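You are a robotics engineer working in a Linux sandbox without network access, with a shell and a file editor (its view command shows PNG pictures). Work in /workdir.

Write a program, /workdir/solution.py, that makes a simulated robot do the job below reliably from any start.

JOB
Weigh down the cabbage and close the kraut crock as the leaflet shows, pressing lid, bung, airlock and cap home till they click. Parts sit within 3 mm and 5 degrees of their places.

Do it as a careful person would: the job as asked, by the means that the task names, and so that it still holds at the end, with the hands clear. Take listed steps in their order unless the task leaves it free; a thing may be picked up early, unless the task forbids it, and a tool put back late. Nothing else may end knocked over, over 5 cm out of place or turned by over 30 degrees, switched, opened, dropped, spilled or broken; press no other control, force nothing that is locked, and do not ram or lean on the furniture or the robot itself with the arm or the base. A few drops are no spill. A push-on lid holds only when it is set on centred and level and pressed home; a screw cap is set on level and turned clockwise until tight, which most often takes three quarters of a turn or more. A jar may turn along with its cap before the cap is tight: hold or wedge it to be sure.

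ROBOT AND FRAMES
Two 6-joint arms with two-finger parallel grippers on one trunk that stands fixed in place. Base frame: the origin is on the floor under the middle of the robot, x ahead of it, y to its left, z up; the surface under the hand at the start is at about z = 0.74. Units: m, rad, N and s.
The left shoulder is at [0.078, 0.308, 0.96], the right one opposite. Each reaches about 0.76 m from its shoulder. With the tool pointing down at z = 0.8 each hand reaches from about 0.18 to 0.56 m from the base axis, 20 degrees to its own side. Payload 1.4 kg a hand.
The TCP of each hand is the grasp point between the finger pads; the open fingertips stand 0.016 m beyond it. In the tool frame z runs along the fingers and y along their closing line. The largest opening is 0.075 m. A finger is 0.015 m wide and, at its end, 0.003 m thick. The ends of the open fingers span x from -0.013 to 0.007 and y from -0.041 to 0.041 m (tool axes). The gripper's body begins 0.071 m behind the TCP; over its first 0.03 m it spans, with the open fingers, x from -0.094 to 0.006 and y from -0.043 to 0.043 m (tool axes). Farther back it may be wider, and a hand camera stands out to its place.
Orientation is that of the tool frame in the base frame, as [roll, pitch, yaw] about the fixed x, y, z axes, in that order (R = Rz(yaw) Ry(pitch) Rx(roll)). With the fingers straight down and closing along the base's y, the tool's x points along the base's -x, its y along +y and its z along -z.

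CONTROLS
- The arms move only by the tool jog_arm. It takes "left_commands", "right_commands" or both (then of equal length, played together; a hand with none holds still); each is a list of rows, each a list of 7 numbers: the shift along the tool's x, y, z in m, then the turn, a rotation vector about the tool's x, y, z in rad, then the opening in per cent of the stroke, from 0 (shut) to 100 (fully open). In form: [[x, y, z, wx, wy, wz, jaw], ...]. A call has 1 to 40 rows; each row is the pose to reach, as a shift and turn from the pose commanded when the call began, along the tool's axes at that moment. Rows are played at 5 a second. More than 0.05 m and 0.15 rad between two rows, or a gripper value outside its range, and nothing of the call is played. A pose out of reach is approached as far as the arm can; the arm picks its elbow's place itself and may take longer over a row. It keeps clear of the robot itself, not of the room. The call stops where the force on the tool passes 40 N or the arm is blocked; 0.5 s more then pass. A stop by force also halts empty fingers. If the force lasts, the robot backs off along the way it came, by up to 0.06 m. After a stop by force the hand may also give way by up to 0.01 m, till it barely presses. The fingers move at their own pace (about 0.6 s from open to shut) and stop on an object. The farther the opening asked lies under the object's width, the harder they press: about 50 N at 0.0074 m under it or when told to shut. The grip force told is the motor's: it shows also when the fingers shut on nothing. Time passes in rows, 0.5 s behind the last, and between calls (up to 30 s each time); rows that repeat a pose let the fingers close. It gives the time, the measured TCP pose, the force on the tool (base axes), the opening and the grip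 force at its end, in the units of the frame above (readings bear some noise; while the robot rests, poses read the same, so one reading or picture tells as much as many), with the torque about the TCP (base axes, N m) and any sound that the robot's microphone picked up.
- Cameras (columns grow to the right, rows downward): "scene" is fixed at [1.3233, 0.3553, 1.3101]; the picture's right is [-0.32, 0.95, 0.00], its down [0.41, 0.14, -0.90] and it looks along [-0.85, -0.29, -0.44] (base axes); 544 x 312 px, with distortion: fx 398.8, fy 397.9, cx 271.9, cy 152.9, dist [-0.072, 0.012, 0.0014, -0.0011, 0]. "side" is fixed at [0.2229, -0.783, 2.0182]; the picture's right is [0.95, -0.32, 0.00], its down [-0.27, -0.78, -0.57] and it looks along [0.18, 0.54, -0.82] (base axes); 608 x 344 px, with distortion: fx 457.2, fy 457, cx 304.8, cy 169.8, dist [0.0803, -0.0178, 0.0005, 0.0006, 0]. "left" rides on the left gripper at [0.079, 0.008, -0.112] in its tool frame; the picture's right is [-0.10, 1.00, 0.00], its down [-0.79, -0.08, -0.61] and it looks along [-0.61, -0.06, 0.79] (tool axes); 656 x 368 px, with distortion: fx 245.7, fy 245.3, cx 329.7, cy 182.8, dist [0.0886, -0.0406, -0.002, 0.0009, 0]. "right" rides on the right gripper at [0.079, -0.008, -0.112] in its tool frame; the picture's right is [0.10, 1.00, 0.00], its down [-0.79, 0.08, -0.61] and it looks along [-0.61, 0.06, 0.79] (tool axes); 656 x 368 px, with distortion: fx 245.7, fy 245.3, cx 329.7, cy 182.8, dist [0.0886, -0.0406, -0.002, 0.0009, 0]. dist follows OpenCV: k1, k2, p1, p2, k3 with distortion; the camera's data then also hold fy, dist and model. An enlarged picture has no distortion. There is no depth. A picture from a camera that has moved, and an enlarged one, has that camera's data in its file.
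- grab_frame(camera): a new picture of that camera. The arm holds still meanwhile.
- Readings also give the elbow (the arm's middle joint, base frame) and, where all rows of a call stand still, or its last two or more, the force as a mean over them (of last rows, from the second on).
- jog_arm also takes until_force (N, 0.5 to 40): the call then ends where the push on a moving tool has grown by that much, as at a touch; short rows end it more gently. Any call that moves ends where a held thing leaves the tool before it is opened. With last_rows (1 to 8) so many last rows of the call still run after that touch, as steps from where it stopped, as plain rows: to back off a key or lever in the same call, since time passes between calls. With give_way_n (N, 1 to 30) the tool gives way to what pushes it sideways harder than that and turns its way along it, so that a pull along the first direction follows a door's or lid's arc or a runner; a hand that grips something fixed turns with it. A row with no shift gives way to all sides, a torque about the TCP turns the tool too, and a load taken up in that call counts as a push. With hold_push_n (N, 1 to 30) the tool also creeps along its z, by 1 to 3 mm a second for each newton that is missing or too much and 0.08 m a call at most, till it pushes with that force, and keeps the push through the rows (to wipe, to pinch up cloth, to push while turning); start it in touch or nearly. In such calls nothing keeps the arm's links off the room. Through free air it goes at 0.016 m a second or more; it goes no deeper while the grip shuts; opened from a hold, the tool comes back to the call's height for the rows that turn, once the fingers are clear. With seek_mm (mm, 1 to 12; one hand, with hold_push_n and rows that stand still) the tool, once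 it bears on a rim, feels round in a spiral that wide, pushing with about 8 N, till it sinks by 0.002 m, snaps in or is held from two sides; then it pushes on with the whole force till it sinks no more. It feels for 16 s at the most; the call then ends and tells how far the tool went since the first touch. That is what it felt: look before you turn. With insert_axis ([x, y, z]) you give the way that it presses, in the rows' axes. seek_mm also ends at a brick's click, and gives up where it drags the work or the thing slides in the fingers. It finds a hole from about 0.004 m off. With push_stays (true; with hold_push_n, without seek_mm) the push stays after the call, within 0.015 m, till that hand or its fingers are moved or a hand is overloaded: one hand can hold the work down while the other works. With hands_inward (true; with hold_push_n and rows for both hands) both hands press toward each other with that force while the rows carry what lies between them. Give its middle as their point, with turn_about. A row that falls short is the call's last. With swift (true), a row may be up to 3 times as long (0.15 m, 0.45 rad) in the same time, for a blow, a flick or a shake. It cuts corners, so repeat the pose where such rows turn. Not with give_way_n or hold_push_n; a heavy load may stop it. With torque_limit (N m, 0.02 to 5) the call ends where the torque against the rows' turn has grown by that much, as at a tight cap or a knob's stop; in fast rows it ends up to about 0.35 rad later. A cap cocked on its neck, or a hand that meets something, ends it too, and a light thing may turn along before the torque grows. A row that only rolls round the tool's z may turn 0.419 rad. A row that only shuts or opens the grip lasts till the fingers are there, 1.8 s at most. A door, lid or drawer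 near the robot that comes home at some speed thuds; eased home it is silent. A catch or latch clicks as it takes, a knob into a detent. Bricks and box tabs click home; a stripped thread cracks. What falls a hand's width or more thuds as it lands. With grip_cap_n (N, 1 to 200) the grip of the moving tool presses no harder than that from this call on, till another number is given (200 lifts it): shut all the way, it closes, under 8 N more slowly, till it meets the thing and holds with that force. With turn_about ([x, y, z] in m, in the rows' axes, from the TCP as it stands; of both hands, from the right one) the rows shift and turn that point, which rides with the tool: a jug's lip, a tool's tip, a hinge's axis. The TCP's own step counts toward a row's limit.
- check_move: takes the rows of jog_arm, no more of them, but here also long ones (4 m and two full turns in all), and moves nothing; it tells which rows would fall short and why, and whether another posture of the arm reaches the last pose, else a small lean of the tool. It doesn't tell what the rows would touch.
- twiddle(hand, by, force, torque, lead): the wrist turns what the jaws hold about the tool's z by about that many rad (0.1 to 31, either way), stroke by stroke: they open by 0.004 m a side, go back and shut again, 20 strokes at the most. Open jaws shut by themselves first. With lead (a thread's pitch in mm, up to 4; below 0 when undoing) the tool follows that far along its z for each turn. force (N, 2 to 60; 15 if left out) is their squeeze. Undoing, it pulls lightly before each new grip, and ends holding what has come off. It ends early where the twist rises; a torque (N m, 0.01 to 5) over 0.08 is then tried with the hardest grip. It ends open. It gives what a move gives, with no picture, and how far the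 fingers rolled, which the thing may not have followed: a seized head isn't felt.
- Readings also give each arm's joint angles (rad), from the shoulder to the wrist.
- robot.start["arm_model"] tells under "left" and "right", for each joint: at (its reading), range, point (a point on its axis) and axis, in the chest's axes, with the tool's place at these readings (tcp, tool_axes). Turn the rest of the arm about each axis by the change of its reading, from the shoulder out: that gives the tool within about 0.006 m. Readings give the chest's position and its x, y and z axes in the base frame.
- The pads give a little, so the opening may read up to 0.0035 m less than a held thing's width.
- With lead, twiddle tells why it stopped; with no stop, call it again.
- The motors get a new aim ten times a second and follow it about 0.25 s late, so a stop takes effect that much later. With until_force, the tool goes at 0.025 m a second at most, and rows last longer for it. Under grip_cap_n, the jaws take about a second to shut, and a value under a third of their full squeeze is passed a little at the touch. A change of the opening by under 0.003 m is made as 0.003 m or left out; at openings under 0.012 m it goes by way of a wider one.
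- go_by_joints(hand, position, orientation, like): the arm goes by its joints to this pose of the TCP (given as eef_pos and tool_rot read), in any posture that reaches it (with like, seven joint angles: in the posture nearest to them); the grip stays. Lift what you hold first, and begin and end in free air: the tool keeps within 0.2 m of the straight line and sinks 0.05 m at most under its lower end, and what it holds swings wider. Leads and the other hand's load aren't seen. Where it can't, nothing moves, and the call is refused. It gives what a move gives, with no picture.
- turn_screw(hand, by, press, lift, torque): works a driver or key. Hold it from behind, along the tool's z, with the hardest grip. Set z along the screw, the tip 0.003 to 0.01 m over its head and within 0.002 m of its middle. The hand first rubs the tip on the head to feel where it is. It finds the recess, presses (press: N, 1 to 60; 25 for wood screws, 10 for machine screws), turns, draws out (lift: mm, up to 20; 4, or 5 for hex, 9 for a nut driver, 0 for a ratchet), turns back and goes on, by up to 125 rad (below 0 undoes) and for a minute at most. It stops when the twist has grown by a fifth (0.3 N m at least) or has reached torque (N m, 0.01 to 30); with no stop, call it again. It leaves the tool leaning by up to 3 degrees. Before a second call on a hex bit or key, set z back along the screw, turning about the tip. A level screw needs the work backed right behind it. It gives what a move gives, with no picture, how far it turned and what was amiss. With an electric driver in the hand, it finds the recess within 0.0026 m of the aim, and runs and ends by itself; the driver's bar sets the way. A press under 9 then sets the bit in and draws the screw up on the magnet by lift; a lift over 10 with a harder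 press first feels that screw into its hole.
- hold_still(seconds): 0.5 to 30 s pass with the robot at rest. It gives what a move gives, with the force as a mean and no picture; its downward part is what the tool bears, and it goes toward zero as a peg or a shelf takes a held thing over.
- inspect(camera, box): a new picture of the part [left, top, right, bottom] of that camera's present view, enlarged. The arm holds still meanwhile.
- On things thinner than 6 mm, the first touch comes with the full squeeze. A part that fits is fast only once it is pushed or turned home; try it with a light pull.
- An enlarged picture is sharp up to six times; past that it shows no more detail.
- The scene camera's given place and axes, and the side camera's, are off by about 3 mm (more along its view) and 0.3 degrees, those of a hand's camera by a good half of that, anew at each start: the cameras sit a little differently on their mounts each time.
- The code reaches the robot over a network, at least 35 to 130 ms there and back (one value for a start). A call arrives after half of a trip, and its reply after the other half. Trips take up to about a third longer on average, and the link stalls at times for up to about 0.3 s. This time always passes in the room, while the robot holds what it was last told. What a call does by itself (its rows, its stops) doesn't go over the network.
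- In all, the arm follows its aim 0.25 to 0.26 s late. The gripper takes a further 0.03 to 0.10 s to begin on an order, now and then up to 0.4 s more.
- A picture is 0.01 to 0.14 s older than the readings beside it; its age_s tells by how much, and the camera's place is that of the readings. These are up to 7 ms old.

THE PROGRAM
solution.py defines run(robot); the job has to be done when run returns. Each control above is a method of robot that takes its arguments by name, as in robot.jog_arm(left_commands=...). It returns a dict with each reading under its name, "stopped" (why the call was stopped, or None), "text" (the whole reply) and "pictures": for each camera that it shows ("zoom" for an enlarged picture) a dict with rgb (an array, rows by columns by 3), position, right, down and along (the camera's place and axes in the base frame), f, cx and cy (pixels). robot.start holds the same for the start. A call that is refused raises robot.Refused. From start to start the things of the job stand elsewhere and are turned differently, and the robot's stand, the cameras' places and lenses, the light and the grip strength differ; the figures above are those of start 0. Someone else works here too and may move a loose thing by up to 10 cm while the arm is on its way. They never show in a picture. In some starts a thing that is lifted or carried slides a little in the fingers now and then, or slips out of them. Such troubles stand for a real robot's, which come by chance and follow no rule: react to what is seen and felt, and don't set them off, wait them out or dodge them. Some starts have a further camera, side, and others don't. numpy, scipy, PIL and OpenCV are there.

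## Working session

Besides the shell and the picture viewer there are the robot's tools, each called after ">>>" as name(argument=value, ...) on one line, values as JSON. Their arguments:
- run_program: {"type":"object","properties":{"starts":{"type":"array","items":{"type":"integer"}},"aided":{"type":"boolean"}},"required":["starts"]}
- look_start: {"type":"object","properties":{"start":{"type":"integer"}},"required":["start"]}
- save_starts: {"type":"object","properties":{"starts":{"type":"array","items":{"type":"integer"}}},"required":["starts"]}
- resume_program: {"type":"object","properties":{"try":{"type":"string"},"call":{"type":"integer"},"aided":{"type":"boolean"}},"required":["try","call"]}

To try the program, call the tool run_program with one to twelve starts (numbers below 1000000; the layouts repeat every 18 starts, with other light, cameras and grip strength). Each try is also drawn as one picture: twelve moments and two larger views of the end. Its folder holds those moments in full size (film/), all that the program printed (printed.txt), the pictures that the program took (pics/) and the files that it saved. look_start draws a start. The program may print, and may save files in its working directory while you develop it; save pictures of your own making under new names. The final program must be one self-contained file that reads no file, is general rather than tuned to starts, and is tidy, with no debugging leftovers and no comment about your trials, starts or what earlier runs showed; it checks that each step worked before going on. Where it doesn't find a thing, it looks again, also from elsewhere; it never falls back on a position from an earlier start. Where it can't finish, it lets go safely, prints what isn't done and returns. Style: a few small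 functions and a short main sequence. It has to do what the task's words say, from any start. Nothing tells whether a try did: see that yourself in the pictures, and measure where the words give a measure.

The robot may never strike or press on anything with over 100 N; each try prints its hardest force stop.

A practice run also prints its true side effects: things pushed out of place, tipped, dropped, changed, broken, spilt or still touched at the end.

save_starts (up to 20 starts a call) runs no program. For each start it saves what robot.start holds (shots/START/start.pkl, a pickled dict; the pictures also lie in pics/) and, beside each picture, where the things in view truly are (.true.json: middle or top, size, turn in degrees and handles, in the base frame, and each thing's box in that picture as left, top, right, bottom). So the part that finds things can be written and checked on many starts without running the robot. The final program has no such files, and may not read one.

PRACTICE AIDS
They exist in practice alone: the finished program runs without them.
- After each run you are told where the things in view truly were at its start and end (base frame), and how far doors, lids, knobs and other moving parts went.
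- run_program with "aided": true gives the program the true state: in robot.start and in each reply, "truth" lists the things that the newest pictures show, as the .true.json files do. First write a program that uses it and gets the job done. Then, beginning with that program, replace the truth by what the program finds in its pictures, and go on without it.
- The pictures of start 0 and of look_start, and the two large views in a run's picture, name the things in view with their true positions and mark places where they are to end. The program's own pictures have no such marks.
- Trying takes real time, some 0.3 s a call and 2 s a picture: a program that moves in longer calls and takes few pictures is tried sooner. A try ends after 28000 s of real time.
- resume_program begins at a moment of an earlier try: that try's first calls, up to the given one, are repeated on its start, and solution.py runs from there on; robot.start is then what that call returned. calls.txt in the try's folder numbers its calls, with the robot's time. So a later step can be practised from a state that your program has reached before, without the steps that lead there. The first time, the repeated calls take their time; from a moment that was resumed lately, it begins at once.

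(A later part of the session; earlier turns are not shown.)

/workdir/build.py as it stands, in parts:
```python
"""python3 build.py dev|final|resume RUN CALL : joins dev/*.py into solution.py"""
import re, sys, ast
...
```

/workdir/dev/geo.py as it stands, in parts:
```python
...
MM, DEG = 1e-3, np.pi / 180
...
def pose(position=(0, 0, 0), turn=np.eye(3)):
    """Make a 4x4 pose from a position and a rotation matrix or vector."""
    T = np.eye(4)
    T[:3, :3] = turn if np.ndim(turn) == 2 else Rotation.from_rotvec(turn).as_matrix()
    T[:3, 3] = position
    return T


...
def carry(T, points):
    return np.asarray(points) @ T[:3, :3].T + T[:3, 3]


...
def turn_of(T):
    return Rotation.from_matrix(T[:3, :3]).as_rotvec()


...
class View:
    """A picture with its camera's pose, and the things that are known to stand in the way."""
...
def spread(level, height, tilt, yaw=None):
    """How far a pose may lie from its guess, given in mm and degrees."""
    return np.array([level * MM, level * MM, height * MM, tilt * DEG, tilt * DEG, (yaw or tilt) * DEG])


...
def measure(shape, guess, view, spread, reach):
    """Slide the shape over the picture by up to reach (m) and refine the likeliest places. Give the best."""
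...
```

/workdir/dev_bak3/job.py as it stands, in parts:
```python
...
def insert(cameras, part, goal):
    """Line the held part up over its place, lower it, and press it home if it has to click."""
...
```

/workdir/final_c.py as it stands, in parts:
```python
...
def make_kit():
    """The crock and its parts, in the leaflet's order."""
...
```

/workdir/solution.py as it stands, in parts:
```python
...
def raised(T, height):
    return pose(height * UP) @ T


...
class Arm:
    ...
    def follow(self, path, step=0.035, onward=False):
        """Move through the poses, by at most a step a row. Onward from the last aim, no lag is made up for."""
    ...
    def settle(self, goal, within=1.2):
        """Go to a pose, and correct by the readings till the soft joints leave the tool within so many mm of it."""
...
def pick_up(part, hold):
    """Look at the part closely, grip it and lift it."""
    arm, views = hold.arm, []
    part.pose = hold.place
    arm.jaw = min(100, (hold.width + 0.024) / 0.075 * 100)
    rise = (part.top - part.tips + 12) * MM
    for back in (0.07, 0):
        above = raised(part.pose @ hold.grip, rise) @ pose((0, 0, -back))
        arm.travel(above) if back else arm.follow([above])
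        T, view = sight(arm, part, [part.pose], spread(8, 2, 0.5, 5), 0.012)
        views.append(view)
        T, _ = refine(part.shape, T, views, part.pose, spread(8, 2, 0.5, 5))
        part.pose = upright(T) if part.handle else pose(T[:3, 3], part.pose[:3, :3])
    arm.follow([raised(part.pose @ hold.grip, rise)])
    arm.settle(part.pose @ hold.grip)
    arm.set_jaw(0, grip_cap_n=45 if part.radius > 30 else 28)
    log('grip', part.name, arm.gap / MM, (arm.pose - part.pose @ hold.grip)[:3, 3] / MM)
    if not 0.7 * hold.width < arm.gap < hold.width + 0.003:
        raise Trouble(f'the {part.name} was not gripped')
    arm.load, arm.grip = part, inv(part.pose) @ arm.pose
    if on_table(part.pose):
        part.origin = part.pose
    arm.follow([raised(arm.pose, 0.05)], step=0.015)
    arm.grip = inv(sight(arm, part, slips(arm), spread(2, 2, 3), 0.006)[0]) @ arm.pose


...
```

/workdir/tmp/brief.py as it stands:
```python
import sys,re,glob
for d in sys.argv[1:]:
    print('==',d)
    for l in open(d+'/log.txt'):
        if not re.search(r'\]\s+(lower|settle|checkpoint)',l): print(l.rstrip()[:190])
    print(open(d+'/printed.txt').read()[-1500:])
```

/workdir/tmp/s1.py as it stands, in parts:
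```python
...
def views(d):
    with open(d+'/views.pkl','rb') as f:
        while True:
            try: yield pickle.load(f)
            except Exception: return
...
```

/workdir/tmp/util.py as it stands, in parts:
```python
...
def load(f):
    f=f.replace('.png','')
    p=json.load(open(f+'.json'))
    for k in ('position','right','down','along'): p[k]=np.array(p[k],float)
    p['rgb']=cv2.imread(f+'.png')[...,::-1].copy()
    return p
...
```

View /workdir/runs/042_start30008/film.png

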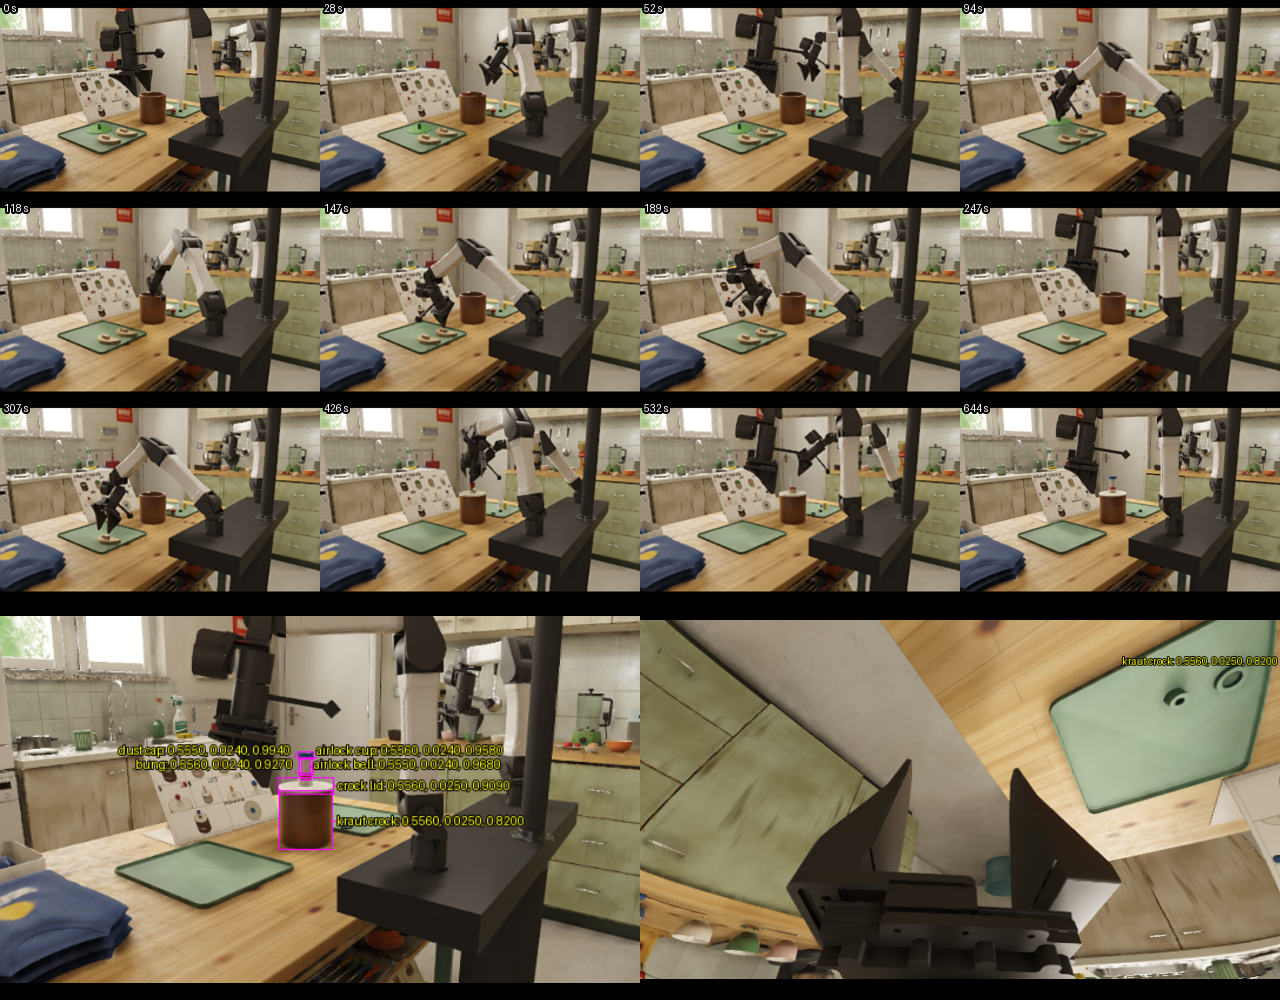

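```bash
cd /workdir && python3 build.py dev && python3 - <<'E'
s=open('solution.py').read()
old="    arm.follow([raised(part.pose @ hold.grip, rise)])\n    arm.settle(part.pose @ hold.grip)\n"
assert old in s
s=s.replace(old,"    arm.follow([raised(part.pose @ hold.grip, rise)])\n    true = part.pose\n    if part.name == 'cup' and part.tries == 1: part.pose = raised(part.pose, 0.024)\n    arm.settle(part.pose @ hold.grip)\n")
s=s.replace("        part.origin = part.pose\n","        part.origin = true\n")
open('solution.py','w').write(s)
E
```

```text
1217 lines
```

>>> run_program(starts=[30008,30011,30017])

```text
start 30008: the program ran to its end; ended at 676 s after 406 calls; force stops 0; side effects: none; picture: runs/043_start30008/film.png
truly, at the start (base frame, m): kraut crock middle [0.556, 0.025, 0.82], turned 87.0 degrees; brine plate middle [0.675, 0.315, 0.762], turned -90.0 degrees; stone weight middle [0.52, 0.401, 0.761], turned 0.0 degrees; stone weight middle [0.52, 0.291, 0.761], turned 0.0 degrees; airlock bell middle [0.54, -0.3, 0.767], turned -90.0 degrees; crock lid middle [0.67, -0.225, 0.762], turned -90.0 degrees; bung middle [0.54, -0.16, 0.758], turned -90.0 degrees; airlock cup middle [0.53, -0.23, 0.783], turned -90.0 degrees; dust cap middle [0.585, -0.355, 0.752], turned -90.0 degrees; crock weights tray middle [0.605, 0.355, 0.747], turned -90.0 degrees
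truly, at the end (base frame, m): kraut crock middle [0.556, 0.025, 0.82], turned 87.0 degrees; brine plate middle [0.557, 0.024, 0.863], turned -129.0 degrees; stone weight middle [0.586, 0.023, 0.866], turned -90.0 degrees; stone weight middle [0.525, 0.026, 0.866], turned 87.0 degrees; airlock bell middle [0.54, -0.3, 0.767], turned -90.0 degrees; crock lid middle [0.556, 0.025, 0.909], turned -81.0 degrees; bung middle [0.556, 0.025, 0.927], turned -73.0 degrees; airlock cup middle [0.532, -0.232, 0.783], turned -92.0 degrees; dust cap middle [0.585, -0.355, 0.752], turned -90.0 degrees
Looking again, as the plate is not where it should be.
Looking again, as the right arm stopped in row 5 (right hand): the held thing left the tool; the commanded pose is now the measured one.
Looking again, as the cup is not where it should be.
Looking again, as the cup is not where it should be.
Looking again, as the cup is not where it should be.
Looking again, as the cup is not where it should be.
Looking again, as the cup is not where it should be.
Looking again, as the cup is not where it should be.
Looking again, as the cup is not where it should be.
Looking again, as the cup is not where it should be.
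Stopped, as the cup would not go to its place. Not fitted: cup, bell, cap

start 30011: the program ran to its end; ended at 536 s after 391 calls; force stops 0; side effects: none; picture: runs/043_start30011/film.png
truly, at the start (base frame, m): kraut crock middle [0.542, -0.011, 0.82], turned 180.0 degrees; brine plate middle [0.584, 0.215, 0.762], turned -95.0 degrees; stone weight middle [0.437, 0.315, 0.761], turned -5.0 degrees; stone weight middle [0.427, 0.205, 0.761], turned -5.0 degrees; airlock bell middle [0.49, -0.35, 0.767], turned -90.0 degrees; crock lid middle [0.62, -0.275, 0.762], turned -90.0 degrees; bung middle [0.49, -0.21, 0.758], turned -90.0 degrees; airlock cup middle [0.48, -0.28, 0.783], turned -90.0 degrees; dust cap middle [0.535, -0.405, 0.752], turned -90.0 degrees; crock weights tray middle [0.518, 0.261, 0.747], turned -95.0 degrees
truly, at the end (base frame, m): kraut crock middle [0.542, -0.011, 0.82], turned 180.0 degrees; brine plate middle [0.541, -0.011, 0.863], turned -120.0 degrees; stone weight middle [0.542, -0.043, 0.866], turned -180.0 degrees; stone weight middle [0.541, 0.02, 0.866], turned 1.0 degrees; airlock bell middle [0.544, -0.012, 0.968], turned -52.0 degrees; crock lid middle [0.542, -0.011, 0.909], turned -40.0 degrees; bung middle [0.542, -0.011, 0.927], turned -71.0 degrees; airlock cup middle [0.543, -0.011, 0.958], turned -62.0 degrees; dust cap middle [0.543, -0.011, 0.994], turned -46.0 degrees; crock weights tray middle [0.518, 0.261, 0.747], turned -95.0 degrees; airlock parts tray middle [0.555, -0.305, 0.751], turned -90.0 degrees; folded blue t-shirt middle [0.549, 0.726, 0.789], turned 90.0 degrees
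The crock is weighed down and closed.

start 30017: the program ran to its end; ended at 695 s after 429 calls; force stops 0; side effects: none; picture: runs/043_start30017/film.png
truly, at the start (base frame, m): kraut crock middle [0.588, 0.078, 0.82], turned -38.0 degrees; brine plate middle [0.675, 0.315, 0.762], turned -90.0 degrees; stone weight middle [0.52, 0.401, 0.761], turned 0.0 degrees; stone weight middle [0.52, 0.291, 0.761], turned 0.0 degrees; airlock bell middle [0.54, -0.3, 0.767], turned -90.0 degrees; crock lid middle [0.67, -0.225, 0.762], turned -90.0 degrees; bung middle [0.54, -0.16, 0.758], turned -90.0 degrees; airlock cup middle [0.53, -0.23, 0.783], turned -90.0 degrees; dust cap middle [0.585, -0.355, 0.752], turned -90.0 degrees; crock weights tray middle [0.605, 0.355, 0.747], turned -90.0 degrees
truly, at the end (base frame, m): kraut crock middle [0.588, 0.078, 0.82], turned -38.0 degrees; brine plate middle [0.589, 0.078, 0.863], turned -114.0 degrees; stone weight middle [0.57, 0.054, 0.866], turned 142.0 degrees; stone weight middle [0.606, 0.103, 0.866], turned -37.0 degrees; airlock bell middle [0.588, 0.079, 0.968], turned -51.0 degrees; crock lid middle [0.588, 0.078, 0.909], turned -11.0 degrees; bung middle [0.588, 0.078, 0.927], turned -70.0 degrees; airlock cup middle [0.588, 0.078, 0.958], turned -66.0 degrees; dust cap middle [0.588, 0.078, 0.994], turned -23.0 degrees
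Looking again, as the left arm stopped in row 5 (left hand): the held thing left the tool; the commanded pose is now the measured one.
Looking again, as the left arm stopped in row 3 (left hand): the held thing left the tool; the commanded pose is now the measured one.
The crock is weighed down and closed.
```

```bash
cd /workdir && python3 tmp/brief.py runs/043_start30008 | sed -n '/plan cup/,$p' | cut -c1-170 | head -70; python3 tmp/brief.py runs/043_start30008 | sed -n '/plan plate/,/placed plate/p' | cut -c1-170 | head -12;  for s in 30011 30017; do python3 tmp/brief.py runs/043_start$s | sed -n '/plan cup/,/plan bell/p' | cut -c1-150 | grep -v socket; done; ls runs/043_start30008 | head -30
```

```text
[278] plan cup right 50.0 0.036 5.4 [558.2  22.6 919.5]
[281] sight cup [ 1.1 -1.3  0.9] [ 0.8  0.3 -0.3] 0.391 0.137
[283] sight cup [-0.2 -0.1 -1.3] [0.6 0.3 0.3] 0.314 0.145
[283] TROUBLE the cup is not where it should be
[290] spot [559.4  22.5 739.2] 0.725 0.801 0.063
[291] crock shift [ 1.2 -0.1 -0.5]
[293] survey
[295] survey cup 0.59 [ 533.6 -237.8  743.7] bell 0.86 [ 541.4 -306.3  743.8] cap 0.93 [ 586.  -361.1  743.9]
[295] plan cup right 50.0 0.036 5.4 [558.2  22.6 919.5]
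[298] sight cup [-0.1  2.3 -0.4] [ 0.7  0.3 -0.1] 0.371 0.140
[300] sight cup [-0.1  0.7 -1.2] [0.5 0.3 0.3] 0.327 0.147
[300] TROUBLE the cup is not where it should be
[307] spot [559.   21.5 739.3] 0.729 0.788 0.072
[308] crock shift [ 0.8 -1.1 -0.5]
[310] survey
[312] survey cup 0.59 [ 533.1 -237.7  743.8] bell 0.86 [ 541.1 -305.9  743.9] cap 0.93 [ 586.  -360.6  743.9]
[312] plan cup right 50.0 0.036 5.4 [558.2  22.6 919.5]
[315] sight cup [-0.2  1.9 -0.4] [0.8 0.4 0.3] 0.389 0.138
[317] sight cup [ 0.1  0.7 -1.2] [0.5 0.3 0.5] 0.334 0.147
[317] TROUBLE the cup is not where it should be
[324] spot [559.9  22.8 739.3] 0.729 0.798 0.074
[325] crock shift [ 1.7  0.2 -0.5]
[327] survey
[329] survey cup 0.59 [ 533.1 -236.1  743.6] bell 0.86 [ 541.  -304.4  744. ] cap 0.93 [ 586.1 -359.   743.8]
[329] plan cup right 50.0 0.036 5.4 [558.2  22.6 919.5]
[332] sight cup [ 0.4  0.1 -0.1] [0.8 0.3 0. ] 0.375 0.138
[334] sight cup [-0.3 -0.3 -1.4] [0.5 0.3 0.6] 0.334 0.145
[334] TROUBLE the cup is not where it should be
[341] spot [558.8  21.5 739.2] 0.718 0.786 0.066
[342] crock shift [ 0.7 -1.  -0.5]
[344] survey
[346] survey cup 0.59 [ 532.6 -236.3  743.7] bell 0.85 [ 540.6 -304.4  744. ] cap 0.93 [ 585.7 -359.   743.8]
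[346] plan cup right 50.0 0.036 5.4 [558.2  22.6 919.5]
[349] sight cup [ 0.3  0.4 -0.3] [0.7 0.3 0. ] 0.389 0.138
[351] sight cup [ 0.4  0.2 -1.4] [0.5 0.3 1. ] 0.330 0.146
[351] TROUBLE the cup is not where it should be
[358] spot [559.4  21.9 739.6] 0.726 0.798 0.069
[359] crock shift [ 1.2 -0.7 -0.5]
[361] survey
[363] survey cup 0.59 [ 532.7 -236.7  743.8] bell 0.85 [ 540.8 -305.   743.9] cap 0.92 [ 585.7 -359.6  743.8]
[363] plan cup right 50.0 0.036 5.4 [558.2  22.6 919.5]
[366] sight cup [ 0.5  0.8 -0.3] [0.8 0.3 0.2] 0.398 0.140
[368] sight cup [-0.   1.2 -1.5] [ 0.6  0.3 -0.5] 0.325 0.145
[368] TROUBLE the cup is not where it should be
[375] spot [559.3  21.9 739.6] 0.740 0.801 0.073
[376] crock shift [ 1.1 -0.7 -0.5]
[378] survey
[380] survey cup 0.59 [ 532.8 -237.6  743.8] bell 0.85 [ 540.8 -305.9  744. ] cap 0.93 [ 585.8 -360.7  743.8]
[380] plan cup right 50.0 0.036 5.4 [558.2  22.6 919.5]
[383] sight cup [ 0.6  2.  -0.2] [ 0.7  0.3 -0.1] 0.383 0.138
[385] sight cup [ 0.  -0.5 -1.8] [ 0.5  0.3 -0.6] 0.322 0.146
[385] TROUBLE the cup is not where it should be
[392] spot [559.8  22.4 739.4] 0.729 0.794 0.074
[393] crock shift [ 1.6 -0.2 -0.5]
[395] survey
[397] survey cup 0.59 [ 533.3 -237.   743.8] bell 0.85 [ 541.4 -305.5  743.8] cap 0.93 [ 586.2 -360.1  743.9]
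[397] plan cup right 50.0 0.036 5.4 [558.2  22.6 919.5]
[400] sight cup [-0.2  1.5 -0.3] [0.7 0.3 0. ] 0.388 0.139
[402] sight cup [ 0.2  0.1 -1.6] [0.5 0.3 0.6] 0.327 0.147
[402] TROUBLE the cup is not where it should be
Looking again, as the plate is not where it should be.
Looking again, as the right arm stopped in row 5 (right hand): the held thing left the tool; the commanded pose is now the measured one.
Looking again, as the cup is not where it should be.
Looking again, as the cup is not where it should be.
Looking again, as the cup is not where it should be.
Looking again, as the cup is not where it should be.
Looking again, as the cup is not where it should be.
Looking again, as the cup is not where it should be.
Looking again, as the cup is not where it should be.
Looking again, as the cup is not where it should be.
[39] plan plate left 45.0 0.016 5.4 [559.6  21.9 845. ]
[42] sight plate [2.5 3.  1.5] [ 0.6 -0.1 -0.1] 0.820 0.014
[44] sight plate [ 9.2 -3.3  1.7] [ 0.1 -0.  -0.1] 0.090 0.381
[44] TROUBLE the plate is not where it should be
[51] spot [558.7  21.  739. ] 0.744 0.839 0.060
[52] crock shift [-0.8 -0.9  0. ]
[54] survey plate 0.48 [700.7 405.8 744.3] stone 0.75 [524.6 260.  742. ] stone 0.74 [526.1 370.9 742.2]
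[56] survey plate 0.48 [700.7 405.8 744.3] stone 0.75 [524.6 260.  742. ] stone 0.74 [526.1 370.9 742.2] lid 0.72 [ 671.5 -228.7  741.8] bung 0.79 [ 539.3 -165.3  743.6] 
[58] survey plate 0.48 [700.7 405.8 744.3] stone 0.75 [524.6 260.  742. ] stone 0.74 [526.1 370.9 742.2] lid 0.72 [ 671.5 -228.7  741.8] bung 0.79 [ 539.3 -165.3  743.6] 
[60] survey plate 0.81 [700.9 408.1 743.9] stone 0.75 [524.6 260.  742. ] stone 0.74 [526.1 370.9 742.2] lid 0.72 [ 671.5 -228.7  741.8] bung 0.79 [ 539.3 -165.3  743.6] 
[60] plan plate left 45.0 0.016 5.7 [559.6  21.9 845. ]
[63] sight plate [ 1.1 -0.4  2.3] [ 0.7 -0.1 -0.2] 0.844 0.144
[250] plan cup right 45.0 0.036 5.3 [540.5  -6.2 920.7]
[253] sight cup [-1.2 -0.4 -0.1] [-0.4  0.4 -0.1] 0.585 0.030
[255] sight cup [-0.2  1.4  0.3] [-0.5  0.3 -0.5] 0.537 0.029
[260] grip cup 35.4 [ 0.6  0.6 -0.5]
[262] sight cup [ -0.3   1.5 -23.7] [0.8 0.2 0.1] 0.552 0.052
[266]  part [-0.3 -1.1  0.5] [-0.2  0.2  0.2] 0.538
[266]  miss [ 0.   2.5 35.3] [-0.1 -0.1  0.2]
[272]  part [ 1.   0.3 -0.4] [-0.  -0.  -0.4] 0.489
[272]  miss [ 0.9 -1.4  0.4] [-0.1 -0.3 -0.5]
[277]  part [ 0.6 -0.5  0.3] [-0.3 -0.2  0. ] 0.494
[277]  miss [ 0.5 -1.2  1.1] [-0.3  0.3 -0.1]
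[282]  part [ 0.6 -0.3  0.1] [0.  0.  0.7] 0.486
[282]  miss [-0.3  0.3 -0.1] [-0.  -0.1  0.9]
[289]  seat [ 0.2 -0.4  1.3]
[290]  press 5 [-1.2, 0.4, 6.2] [-0.4 -0.9 -1.6] [-0.2  0.2  0.1] 35.0
[291]  press 8 [0.0, 0.5, 12.1] [-1.3 -0.9 -3. ] [-0.2  0.3  0.2] 35.0
[292]  press 11 [-2.1, 0.1, 13.0] [-2.  -2.1 -6.2] [-0.4  0.6  0.1] 35.0 snap
[293]  press 0 [-0.8, 0.3, 0.6] [ 0.4 -0.6 -0. ] [ 0.1 -0.2 -0.1] 35.0
[295] plan bell right 55.0 0.023 5.5 [541.6  -6.  966.1]
[299] plan cup right 60.0 0.036 6.2 [598.6  55.2 919.9]
[302] sight cup [ 0.  -0.3  0.9] [-0.2  0.3  0.9] 0.525 0.003
[304] sight cup [ 0.   0.2 -0.3] [-0.   0.1  1.6] 0.565 0.032
[307] grip cup 35.0 [-0.4  0.3 -0.5]
[309] sight cup [ -1.9   1.  -24. ] [ 0.8 -0.5  0.1] 0.525 0.017
[313]  part [-2.3  2.4  0.1] [-1.8  0.4  0. ] 0.516
[313]  miss [-8.3  3.7 33.9] [-1.   1.5  0.2]
[319]  part [ 1.5 -2.9  0.4] [ 0.8 -0.1 -0.4] 0.511
[319]  miss [ 0.4 -1.7 -0.4] [ 0.8 -0.3 -0.7]
[322]  part [0.2 0.4 0.1] [ 0.1 -0.   0.2] 0.507
[322]  miss [ 0.2 -0.3  1. ] [ 0.4 -0.2  0.4]
[329]  seat [-0.   0.1  2.6]
[330]  press 5 [-0.9, -1.4, 4.7] [-1.3  0.3 -1.5] [-0.2  0.1  0.1] 34.8
[331]  press 8 [0.8, -0.5, 10.5] [-1.8 -0.9 -4.3] [-0.2  0.5  0.2] 34.8
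[332]  press 11 [0.0, -0.9, 13.0] [-2.  -2.1 -6.6] [-0.6  0.8  0.2] 34.8
[333]  press 14 [2.0, -0.4, 16.8] [-3.2 -1.6 -9.5] [-0.6  0.9  0.3] 34.8 snap
[334]  press 0 [-1.0, -0.3, -3.4] [-0.6 -0.2  0.4] [-0.   0.3 -0. ] 34.8
[336] plan bell right 60.0 0.023 9.8 [597.8  54.7 966. ]
calls.txt
cp_105.pkl
cp_114.pkl
cp_145.pkl
cp_154.pkl
cp_186.pkl
cp_196.pkl
cp_219.pkl
cp_229.pkl
cp_240.pkl
cp_250.pkl
cp_267.pkl
cp_278.pkl
cp_283.pkl
cp_300.pkl
cp_317.pkl
cp_334.pkl
cp_351.pkl
cp_368.pkl
cp_385.pkl
cp_39.pkl
cp_44.pkl
cp_71.pkl
film
film.png
label.pkl
log.txt
moves.pkl
pics
printed.txt
```

```bash
cd /workdir && cat dev/devlog.py; ls runs/043_start30008 | tail -12; ls runs/043_start30008/pics | sed -n '1,200p' | tr '\n' ' ' | cut -c1-1500; ls runs/042_start30008 | tail; cat tmp/mont.py
```

```text
import sys, builtins, time, pickle
sys.path.insert(0,'/workdir/tmp')
import numpy as np, cv2
np.set_printoptions(precision=1,suppress=True,linewidth=220)
N=[0]; CALL=[0]; SHOW=[True]
def log(*a):
    with open('log.txt','a') as f: print(f'[{CALL[0]}]',*[f'{x:.3f}' if isinstance(x,(float,np.floating)) and abs(x)<1 else f'{x:.1f}' if isinstance(x,(float,np.floating)) else x for x in a],file=f)
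def show(view,*shapes,**info):
    if not SHOW[0]: return
    geo=sys.modules.get('geo') or builtins.GEO
    N[0]+=1
    im=view.rgb.copy()
    for sh in shapes:
        P,D,W=geo.contour(sh,view,260)
        for (u,v),w in zip(view.project(P),W): cv2.circle(im,(int(u*8),int(v*8)),9,(255,0,255) if w>=1 else (0,255,255),-1,cv2.LINE_AA,3)
    with open('views.pkl','ab') as fh: pickle.dump(dict(call=CALL[0],n=N[0],T=view.T,f=view.f,centre=view.centre,jpg=cv2.imencode('.jpg',view.rgb,[cv2.IMWRITE_JPEG_QUALITY,97])[1],info=info),fh)
    cv2.imwrite(f'v{getattr(view,"call",CALL[0]):03d}_{N[0]:03d}.jpg',im[...,::-1],[cv2.IMWRITE_JPEG_QUALITY,88])
builtins.log, builtins.show = log, show
class Counted:
    def __init__(self,robot,first=0): self.r=robot; self.start=robot.start; self.Refused=robot.Refused; CALL[0]=first
    def __getattr__(self,k):
        f=getattr(self.r,k)
        def g(**kw):
            CALL[0]+=1
            o=f(**kw)
            if isinstance(o,dict) and 'truth' in o and o['truth']: builtins.TRUTH=o['truth']
            if k not in('inspect','grab_frame','check_move'):
                with open('replies.txt','a') as fh: print(f'[{CALL[0]}]',k,{a:(b if 'commands' not in a else len(b)) for a,b in kw.items()},'\n',o['text'],file=fh)
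                with open('moves.pkl','ab') as fh: pickle.dump((CALL[0],k,kw,{a:b for a,b in o.items() if a not in('pictures','truth')}),fh)
            return o
        return g

ARMS=[]
def watch(arms): ARMS[:]=arms
builtins.watch=watch
def checkpoint(name):
    arms=ARMS
    state=dict(call=CALL[0],kit=[(p.pose,p.fitted,p.origin) for p in arms[0].kit],arms=[{k:(v if k!='load' else (arms[0].kit.index(v) if v else None)) for k,v in a.__dict__.items() if k not in('robot','kit')} for a in arms])
    pickle.dump(state,open(f'cp_{CALL[0]}.pkl','wb')); log('checkpoint',name)
def restore(robot,kit,Arm,path,first):
    state=pickle.load(open(path,'rb')); CALL[0]=state['call']; arms=[]
    for p,(T,f,o) in zip(kit,state['kit']): p.pose,p.fitted,p.origin=T,f,o
    for d in state['arms']:
        a=Arm.__new__(Arm); a.__dict__.update(d); a.robot,a.kit=robot,kit; a.load=None if d['load'] is None else kit[d['load']]; arms.append(a)
    robot.start=first; watch(arms)
    for a in arms: a.clicked=False
    return arms
builtins.checkpoint=checkpoint
v363_147.jpg
v366_148.jpg
v368_149.jpg
v378_150.jpg
v380_151.jpg
v383_152.jpg
v385_153.jpg
v395_154.jpg
v397_155.jpg
v400_156.jpg
v402_157.jpg
views.pkl
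000_left.json 000_left.png 000_right.json 000_right.png 000_scene.json 000_scene.png 000_side.json 000_side.png 001_zoom.json 001_zoom.png 002_zoom.json 002_zoom.png 003_zoom.json 003_zoom.png 004_zoom.json 004_zoom.png 008_zoom.json 008_zoom.png 010_zoom.json 010_zoom.png 013_zoom.json 013_zoom.png 015_zoom.json 015_zoom.png 018_zoom.json 018_zoom.png 020_zoom.json 020_zoom.png 023_zoom.json 023_zoom.png 028_zoom.json 028_zoom.png 030_zoom.json 030_zoom.png 033_zoom.json 033_zoom.png 035_zoom.json 035_zoom.png 038_zoom.json 038_zoom.png 040_zoom.json 040_zoom.png 043_zoom.json 043_zoom.png 047_zoom.json 047_zoom.png 050_zoom.json 050_zoom.png 054_zoom.json 054_zoom.png 056_zoom.json 056_zoom.png 065_zoom.json 065_zoom.png 066_zoom.json 066_zoom.png 070_zoom.json 070_zoom.png 073_zoom.json 073_zoom.png 075_zoom.json 075_zoom.png 078_zoom.json 078_zoom.png 082_zoom.json 082_zoom.png 084_zoom.json 084_zoom.png 091_zoom.json 091_zoom.png 094_zoom.json 094_zoom.png 096_zoom.json 096_zoom.png 106_zoom.json 106_zoom.png 108_zoom.json 108_zoom.png 111_zoom.json 111_zoom.png 118_zoom.json 118_zoom.png 120_zoom.json 120_zoom.png 122_zoom.json 122_zoom.png 124_zoom.json 124_zoom.png 129_zoom.json 129_zoom.png 131_zoom.json 131_zoom.png 134_zoom.json 134_zoom.png 139_zoom.json 139_zoom.png 142_zoom.json 142_zoom.png 144_zoom.json 144_zoom.png 153_zoom.json 153_zoom.png 156_zoom.json 156_zoom.png 162_zoom.json 162_zoom.png 164_zoom.json 164_zoom.png 166_zoom.json 166_zoom.png 168_zoom.js
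v410_181.jpg
v413_182.jpg
v414_183.jpg
v414_184.jpg
v414_185.jpg
v417_186.jpg
v418_187.jpg
v418_188.jpg
v418_189.jpg
views.pkl
import sys,cv2,numpy as np
def mont(out,files,cols,scale=1.0):
    ims=[cv2.imread(f) for f in files]
    h=max(i.shape[0] for i in ims); w=max(i.shape[1] for i in ims)
    L=[]
    for f,i in zip(files,ims):
        c=np.zeros((h,w,3),np.uint8); c[:i.shape[0],:i.shape[1]]=i
        c=cv2.resize(c,None,fx=scale,fy=scale,interpolation=cv2.INTER_CUBIC if scale>1 else cv2.INTER_AREA)
        cv2.putText(c,f.split('/')[-1][:-4],(3,14),0,0.5,(0,0,255),1); L.append(c)
    while len(L)%cols: L.append(L[0]*0)
    cv2.imwrite(out,np.vstack([np.hstack(L[i:i+cols]) for i in range(0,len(L),cols)]))
if __name__=='__main__':
    mont(sys.argv[1],sys.argv[4:],int(sys.argv[2]),float(sys.argv[3]))
```

```bash
cd /workdir && python3 tmp/mont.py tmp/m.png 2 1.0 runs/043_start30008/v281_* runs/043_start30008/v283_* runs/042_start30008/v319_* runs/042_start30008/v321_* runs/043_start30008/v295_* runs/043_start30008/v300_*
```

```text
(no output)
```

View /workdir/tmp/m.png

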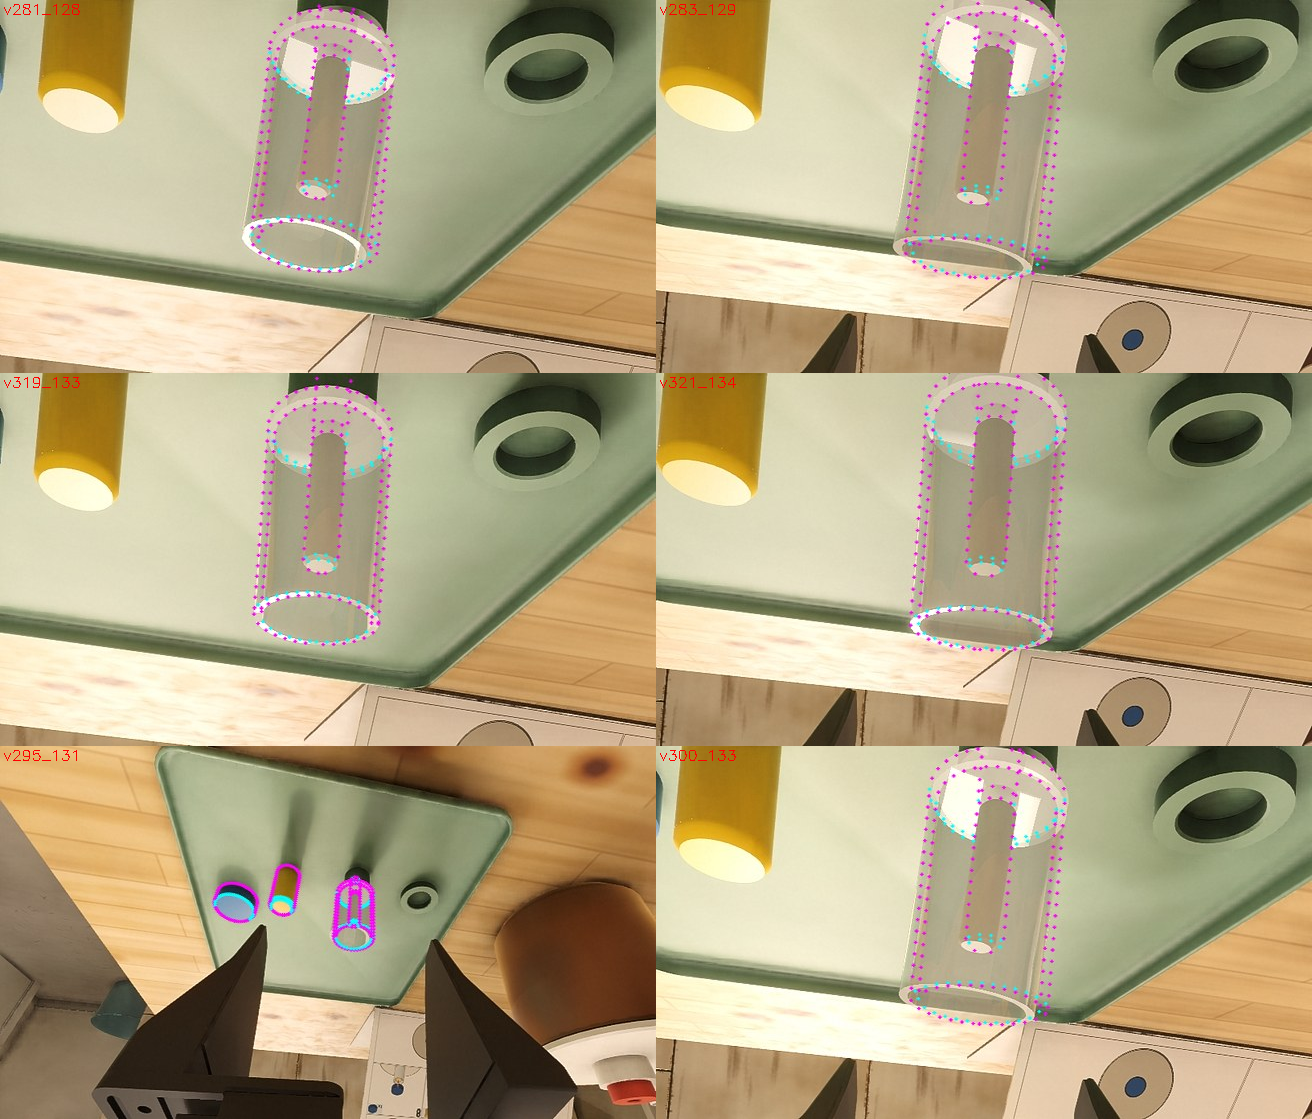

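```bash
cd /workdir && python3 tmp/brief.py runs/043_start30008 | sed -n '/plan lid/,/plan cup/p' | grep -vE "socket|press|part |miss" | cut -c1-200; python3 tmp/brief.py runs/043_start30008 | grep -E "TROUBLE|survey" | head -12 | cut -c1-330
```

```text
[186] plan lid right 40.0 0.042 6.0 [560.2  22.3 892. ]
[189] sight lid [ 0.8 -0.7 -0.7] [-0.1 -0.1  0.2] 0.769 0.095
[191] sight lid [0.9 3.  0.2] [-0.2 -0.2  0.1] 0.788 0.087
[195] grip lid 41.3 [-0.2  0.5 -0.6]
[196] TROUBLE the right arm stopped in row 5 (right hand): the held thing left the tool; the commanded pose is now the measured one
[203] spot [559.5  21.8 739. ] 0.700 0.801 0.044
[204] crock shift [-0.7 -0.4 -1. ]
[206] survey
[208] survey lid 0.73 [ 665.8 -233.9  742.1] bung 0.77 [ 539.  -167.1  744.4] cup 0.61 [ 532.6 -235.7  742.6] bell 0.86 [ 540.9 -305.8  744.2] cap 0.92 [ 585.6 -360.5  744.3]
[208] plan lid right 40.0 0.042 6.0 [560.2  22.3 892. ]
[211] sight lid [ 0.9 -0.1 -1. ] [-0.1 -0.1 -0.7] 0.760 0.082
[213] sight lid [-0.4  3.3 -0.1] [-0.2 -0.2 -0.6] 0.773 0.090
[217] grip lid 41.3 [0.5 0.2 0.6]
[219] sight lid [ 1.8  1.1 -1.5] [-0.2  0.2 -0.3] 0.823 0.088
[233]  seat [0.9 0.4 3.3]
[240] plan bung right 50.0 0.032 5.4 [560.   20.9 914.2]
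[243] sight bung [ 2.   1.7 -1.4] [-0.1  0.1  0.2] 0.795 0.092
[245] sight bung [-0.6  0.9 -1.4] [0.  0.  0.2] 0.761 0.117
[248] grip bung 26.7 [-0.7 -0.8 -0.3]
[250] sight bung [-5.8 -1.6  2.5] [ 1.2 -0.2  0.6] 0.491 0.375
[272]  seat [ 1.  -0.7  7.1]
[278] plan cup right 50.0 0.036 5.4 [558.2  22.6 919.5]
[37] survey plate 0.84 [677.  313.4 743.7] stone 0.75 [525.  259.2 741.4] stone 0.73 [526.1 370.4 742. ]
[39] survey plate 0.84 [677.  313.4 743.7] stone 0.75 [525.  259.2 741.4] stone 0.73 [526.1 370.4 742. ] lid 0.72 [ 671.  -230.7  741.9] bung 0.78 [ 539.7 -166.7  743.4] cup 0.60 [ 533.2 -23
[44] TROUBLE the plate is not where it should be
[54] survey plate 0.48 [700.7 405.8 744.3] stone 0.75 [524.6 260.  742. ] stone 0.74 [526.1 370.9 742.2]
[56] survey plate 0.48 [700.7 405.8 744.3] stone 0.75 [524.6 260.  742. ] stone 0.74 [526.1 370.9 742.2] lid 0.72 [ 671.5 -228.7  741.8] bung 0.79 [ 539.3 -165.3  743.6] cup 0.61 [ 533.1 -23
[58] survey plate 0.48 [700.7 405.8 744.3] stone 0.75 [524.6 260.  742. ] stone 0.74 [526.1 370.9 742.2] lid 0.72 [ 671.5 -228.7  741.8] bung 0.79 [ 539.3 -165.3  743.6] cup 0.61 [ 533.1 -23
[60] survey plate 0.81 [700.9 408.1 743.9] stone 0.75 [524.6 260.  742. ] stone 0.74 [526.1 370.9 742.2] lid 0.72 [ 671.5 -228.7  741.8] bung 0.79 [ 539.3 -165.3  743.6] cup 0.61 [ 533.1 -23
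[196] TROUBLE the right arm stopped in row 5 (right hand): the held thing left the tool; the commanded pose is now the measured one
[206] survey
[208] survey lid 0.73 [ 665.8 -233.9  742.1] bung 0.77 [ 539.  -167.1  744.4] cup 0.61 [ 532.6 -235.7  742.6] bell 0.86 [ 540.9 -305.8  744.2] cap 0.92 [ 585.6 -360.5  744.3]
[283] TROUBLE the cup is not where it should be
[293] survey
```

```bash
cd /workdir && python3 - <<'E'
import cv2,glob,pickle,numpy as np
f=open('runs/043_start30008/views.pkl','rb');V={}
while True:
    try: v=pickle.load(f); V[v['call']]=v
    except EOFError: break
import sys; sys.path.insert(0,'dev')
from geo import *
ims=[]
for c in (39,56,189,191,208,211,213,219,243,245,250,295):
    v=V[c]; im=cv2.imdecode(v['jpg'],1)
    P=carry(inv(v['T']),np.array([[.533,-.237,.785]]))[0]
    u=v['centre']+v['f']*P[:2]/P[2]; s=v['f']/P[2]*0.06
    M=np.array([[160/s,0,160-160/s*u[0]],[0,160/s,160-160/s*u[1]]])
    o=cv2.warpAffine(im,M,(320,320),flags=cv2.INTER_CUBIC)[...,::-1].copy(); cv2.putText(o,str(c),(3,14),0,.5,(0,0,255)); ims.append(o)
cv2.imwrite('tmp/m.png',np.vstack([np.hstack(ims[i:i+4]) for i in (0,4,8)]))
E
```

```text
(no output)
```

View /workdir/tmp/m.png

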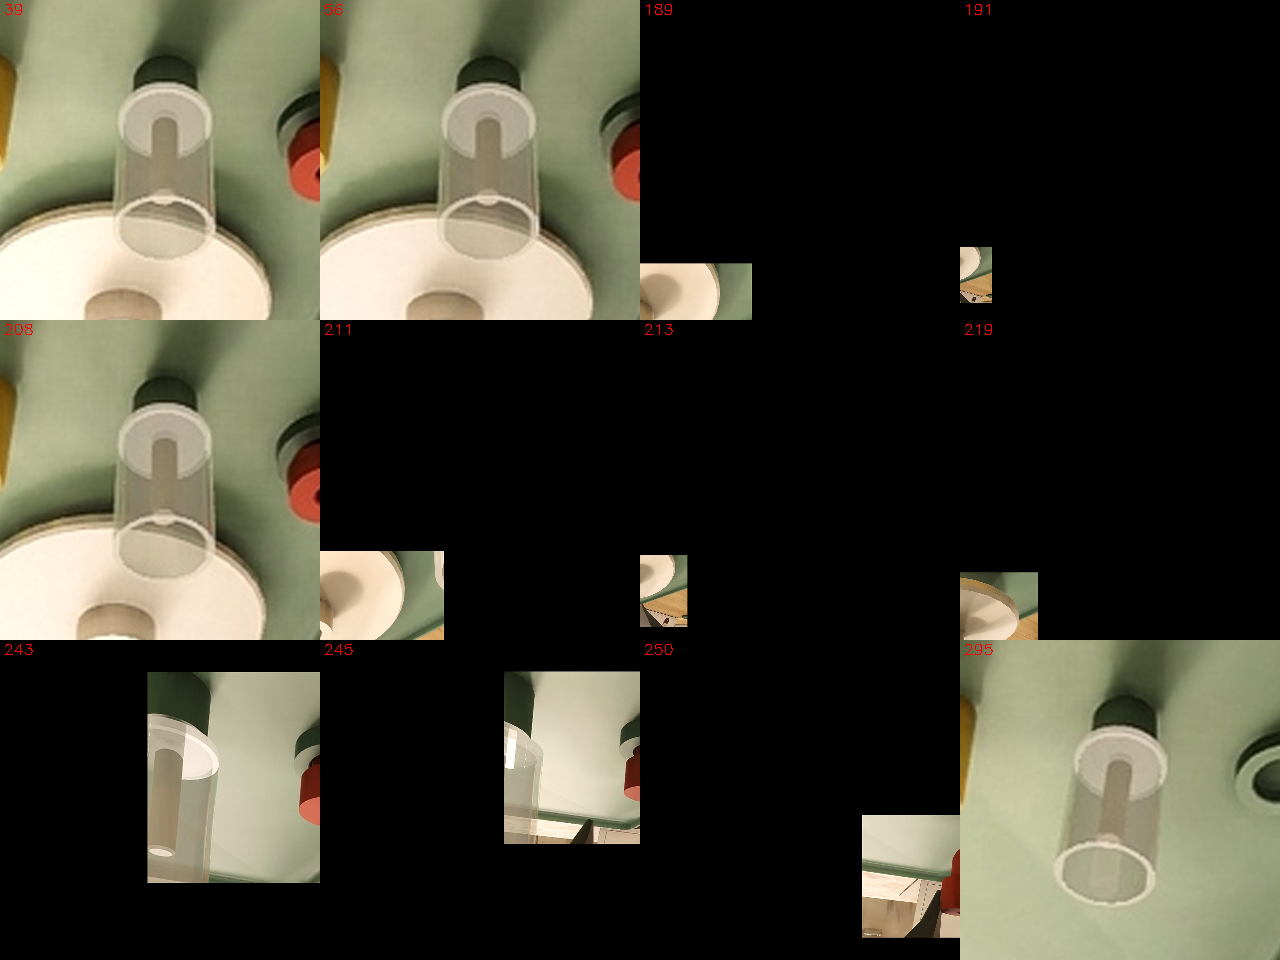

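```bash
cd /workdir && cat dev/kin.py && cat > tmp/t1.py <<'E'
import cv2,glob,pickle,numpy as np,sys
sys.path.insert(0,'/workdir/dev')
import devlog
from job import *
def load(d,name):
    f=open(f'/workdir/runs/{d}/{name}.pkl','rb');V=[]
    while True:
        try: V.append(pickle.load(f))
        except EOFError: return V
def mk(v):
    T=v['T']
    return View(dict(rgb=cv2.imdecode(v['jpg'],1),right=T[:3,0],down=T[:3,1],along=T[:3,2],position=T[:3,3],f=v['f'],cx=v['centre'][0]+.5,cy=v['centre'][1]+.5))
if __name__=='__main__':
  kit=make_kit(); cup=kit[6]
  for d,cs in (('043_start30008',(39,208,243,245,281,283,295)),('042_start30008',(282,284,319,321))):
    V={v['call']:v for v in load(d,'views')}
    for c in cs:
        g=pose((.533,-.237,.744)); T,q=measure(cup.shape,g,mk(V[c]),spread(8,2,4,5),0.012)
        print(d,c,(T-g)[:3,3]/MM,turn_of(T)/DEG,round(q,2))
E
python3 tmp/t1.py
```

```text
from geo import *


# ---------------------------------------------------------------- the arm's geometry

UPPER_ARM, FOREARM, ELBOW_BEND, WRIST = 0.264, 0.25225, 0.2402, 0.074
TOOL = np.array([0.044, 0.0, 0.1663])
LOW, HIGH = np.array([[-2.5, -1.53, 0.035, -1.535, -1.535, -2.05], [2.5, 2.05, 3.05, 1.535, 1.535, 2.05]])
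COMPLIANCE = np.array([0.004, 0.004, 0.0057, 0.095, 0.095, 0.095])      # rad for each N m
SPLAY = 0.17 * MM                                                       # of the tool outward, for each N it bears
BODY = (prism((box(-94, 8, -45, 45), -95), (box(-94, 8, -45, 45), -55))
        + prism((box(-95, -10, -35, 35), -250), (box(-95, -10, -35, 35), -95))
        + prism((box(0, 112, -22, 22), -125), (box(0, 92, -22, 22), -100)))


def forward(base, q):
    """The tool's pose for the joint angles: swing, shoulder, elbow, wrist pitch, wrist yaw, roll."""
    elbow = spin(2, q[0], base) @ spin(1, q[1], (0.02, 0, 0)) @ spin(1, q[2] - ELBOW_BEND, (0, 0, UPPER_ARM))
    wrist = elbow @ spin(1, q[3] + ELBOW_BEND, (0, 0, FOREARM)) @ spin(0, q[4], (0, 0, WRIST))
    return wrist @ spin(2, q[5]) @ pose(TOOL)


def inverse(base, T):
    """The joint angles for a pose of the tool, and their smallest margin (rad, below 0 out of reach)."""
    wrist = carry(T, -TOOL) - base
    swing = bearing(wrist)
    R = (spin(2, -swing) @ T)[:3, :3]
    pitch = np.arctan2(R[0, 2], R[2, 2]) % (2 * np.pi)
    out, up = norm(wrist[:2]) - 0.02 - WRIST * np.sin(pitch), wrist[2] - WRIST * np.cos(pitch)
    cosine = (out ** 2 + up ** 2 - UPPER_ARM ** 2 - FOREARM ** 2) / (2 * UPPER_ARM * FOREARM)
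    bend = np.arccos(np.clip(cosine, -1, 1))
    shoulder = np.arctan2(out, up) - np.arctan2(FOREARM * np.sin(bend), UPPER_ARM + FOREARM * np.cos(bend))
    q = np.array([swing, shoulder, bend + ELBOW_BEND, pitch - shoulder - bend - ELBOW_BEND,
                  -np.arcsin(R[1, 2]), np.arctan2(R[1, 0], R[1, 1])])
    return q, min(*(q - LOW), *(HIGH - q), 1 - cosine if cosine > 1 else bend / 3)


def loaded(base, T, force):
    """The pose to command so that the soft joints press straight down with the force (N) at T."""
    q = inverse(base, T)[0]
    levers = np.array([forward(base, q + 1e-4 * axis)[2, 3] - T[2, 3] for axis in np.eye(6)]) / 1e-4
    return pose(toward(q[0], -force * SPLAY)) @ forward(base, q - force * levers * COMPLIANCE)


def aimed(heading, tilt, position=(0, 0, 0)):
    """The tool with its closing line level, pointing down and by the tilt toward the heading."""
    return spin(2, heading, position) @ spin(1, np.pi - tilt)


@lru_cache(maxsize=8)
def hand_points(gap):
    start, end = (fingers(gap) + BODY).edges[:, :2].transpose(1, 0, 2)
    return np.linspace(start, end, 10).reshape(-1, 3)
043_start30008 39 [ 0.   1.2 -1.1] [-0.5 -2.  -0.2] 0.6
043_start30008 208 [ 0.3  1.2 -0.9] [-0.1 -2.   0. ] 0.62
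043_start30008 243 [-0.2  1.7 -0.7] [ 0.  -2.1 -1.9] 0.55
043_start30008 245 [-4.2  2.7 -1.8] [ 0.1  0.3 -2. ] 0.46
043_start30008 281 [-1.3  2.  -0.5] [4.2 3.4 0.4] 0.66
043_start30008 283 [-1.6  1.8 -1.7] [ 4.   3.6 -0.1] 0.64
043_start30008 295 [-0.2  0.9 -0.3] [3.8 1.2 0. ] 0.64
042_start30008 282 [-0.8  1.1 -0.6] [ 0.3 -1.9 -1.8] 0.53
042_start30008 284 [-2.1  1.7 -1.4] [-0.  -3.   0.6] 0.39
042_start30008 319 [-1.1  0.3 -0.8] [-0.4  0.6 -0.1] 0.65
042_start30008 321 [-1.4  0.6 -2.5] [-0.5  0.8  1.2] 0.63
```

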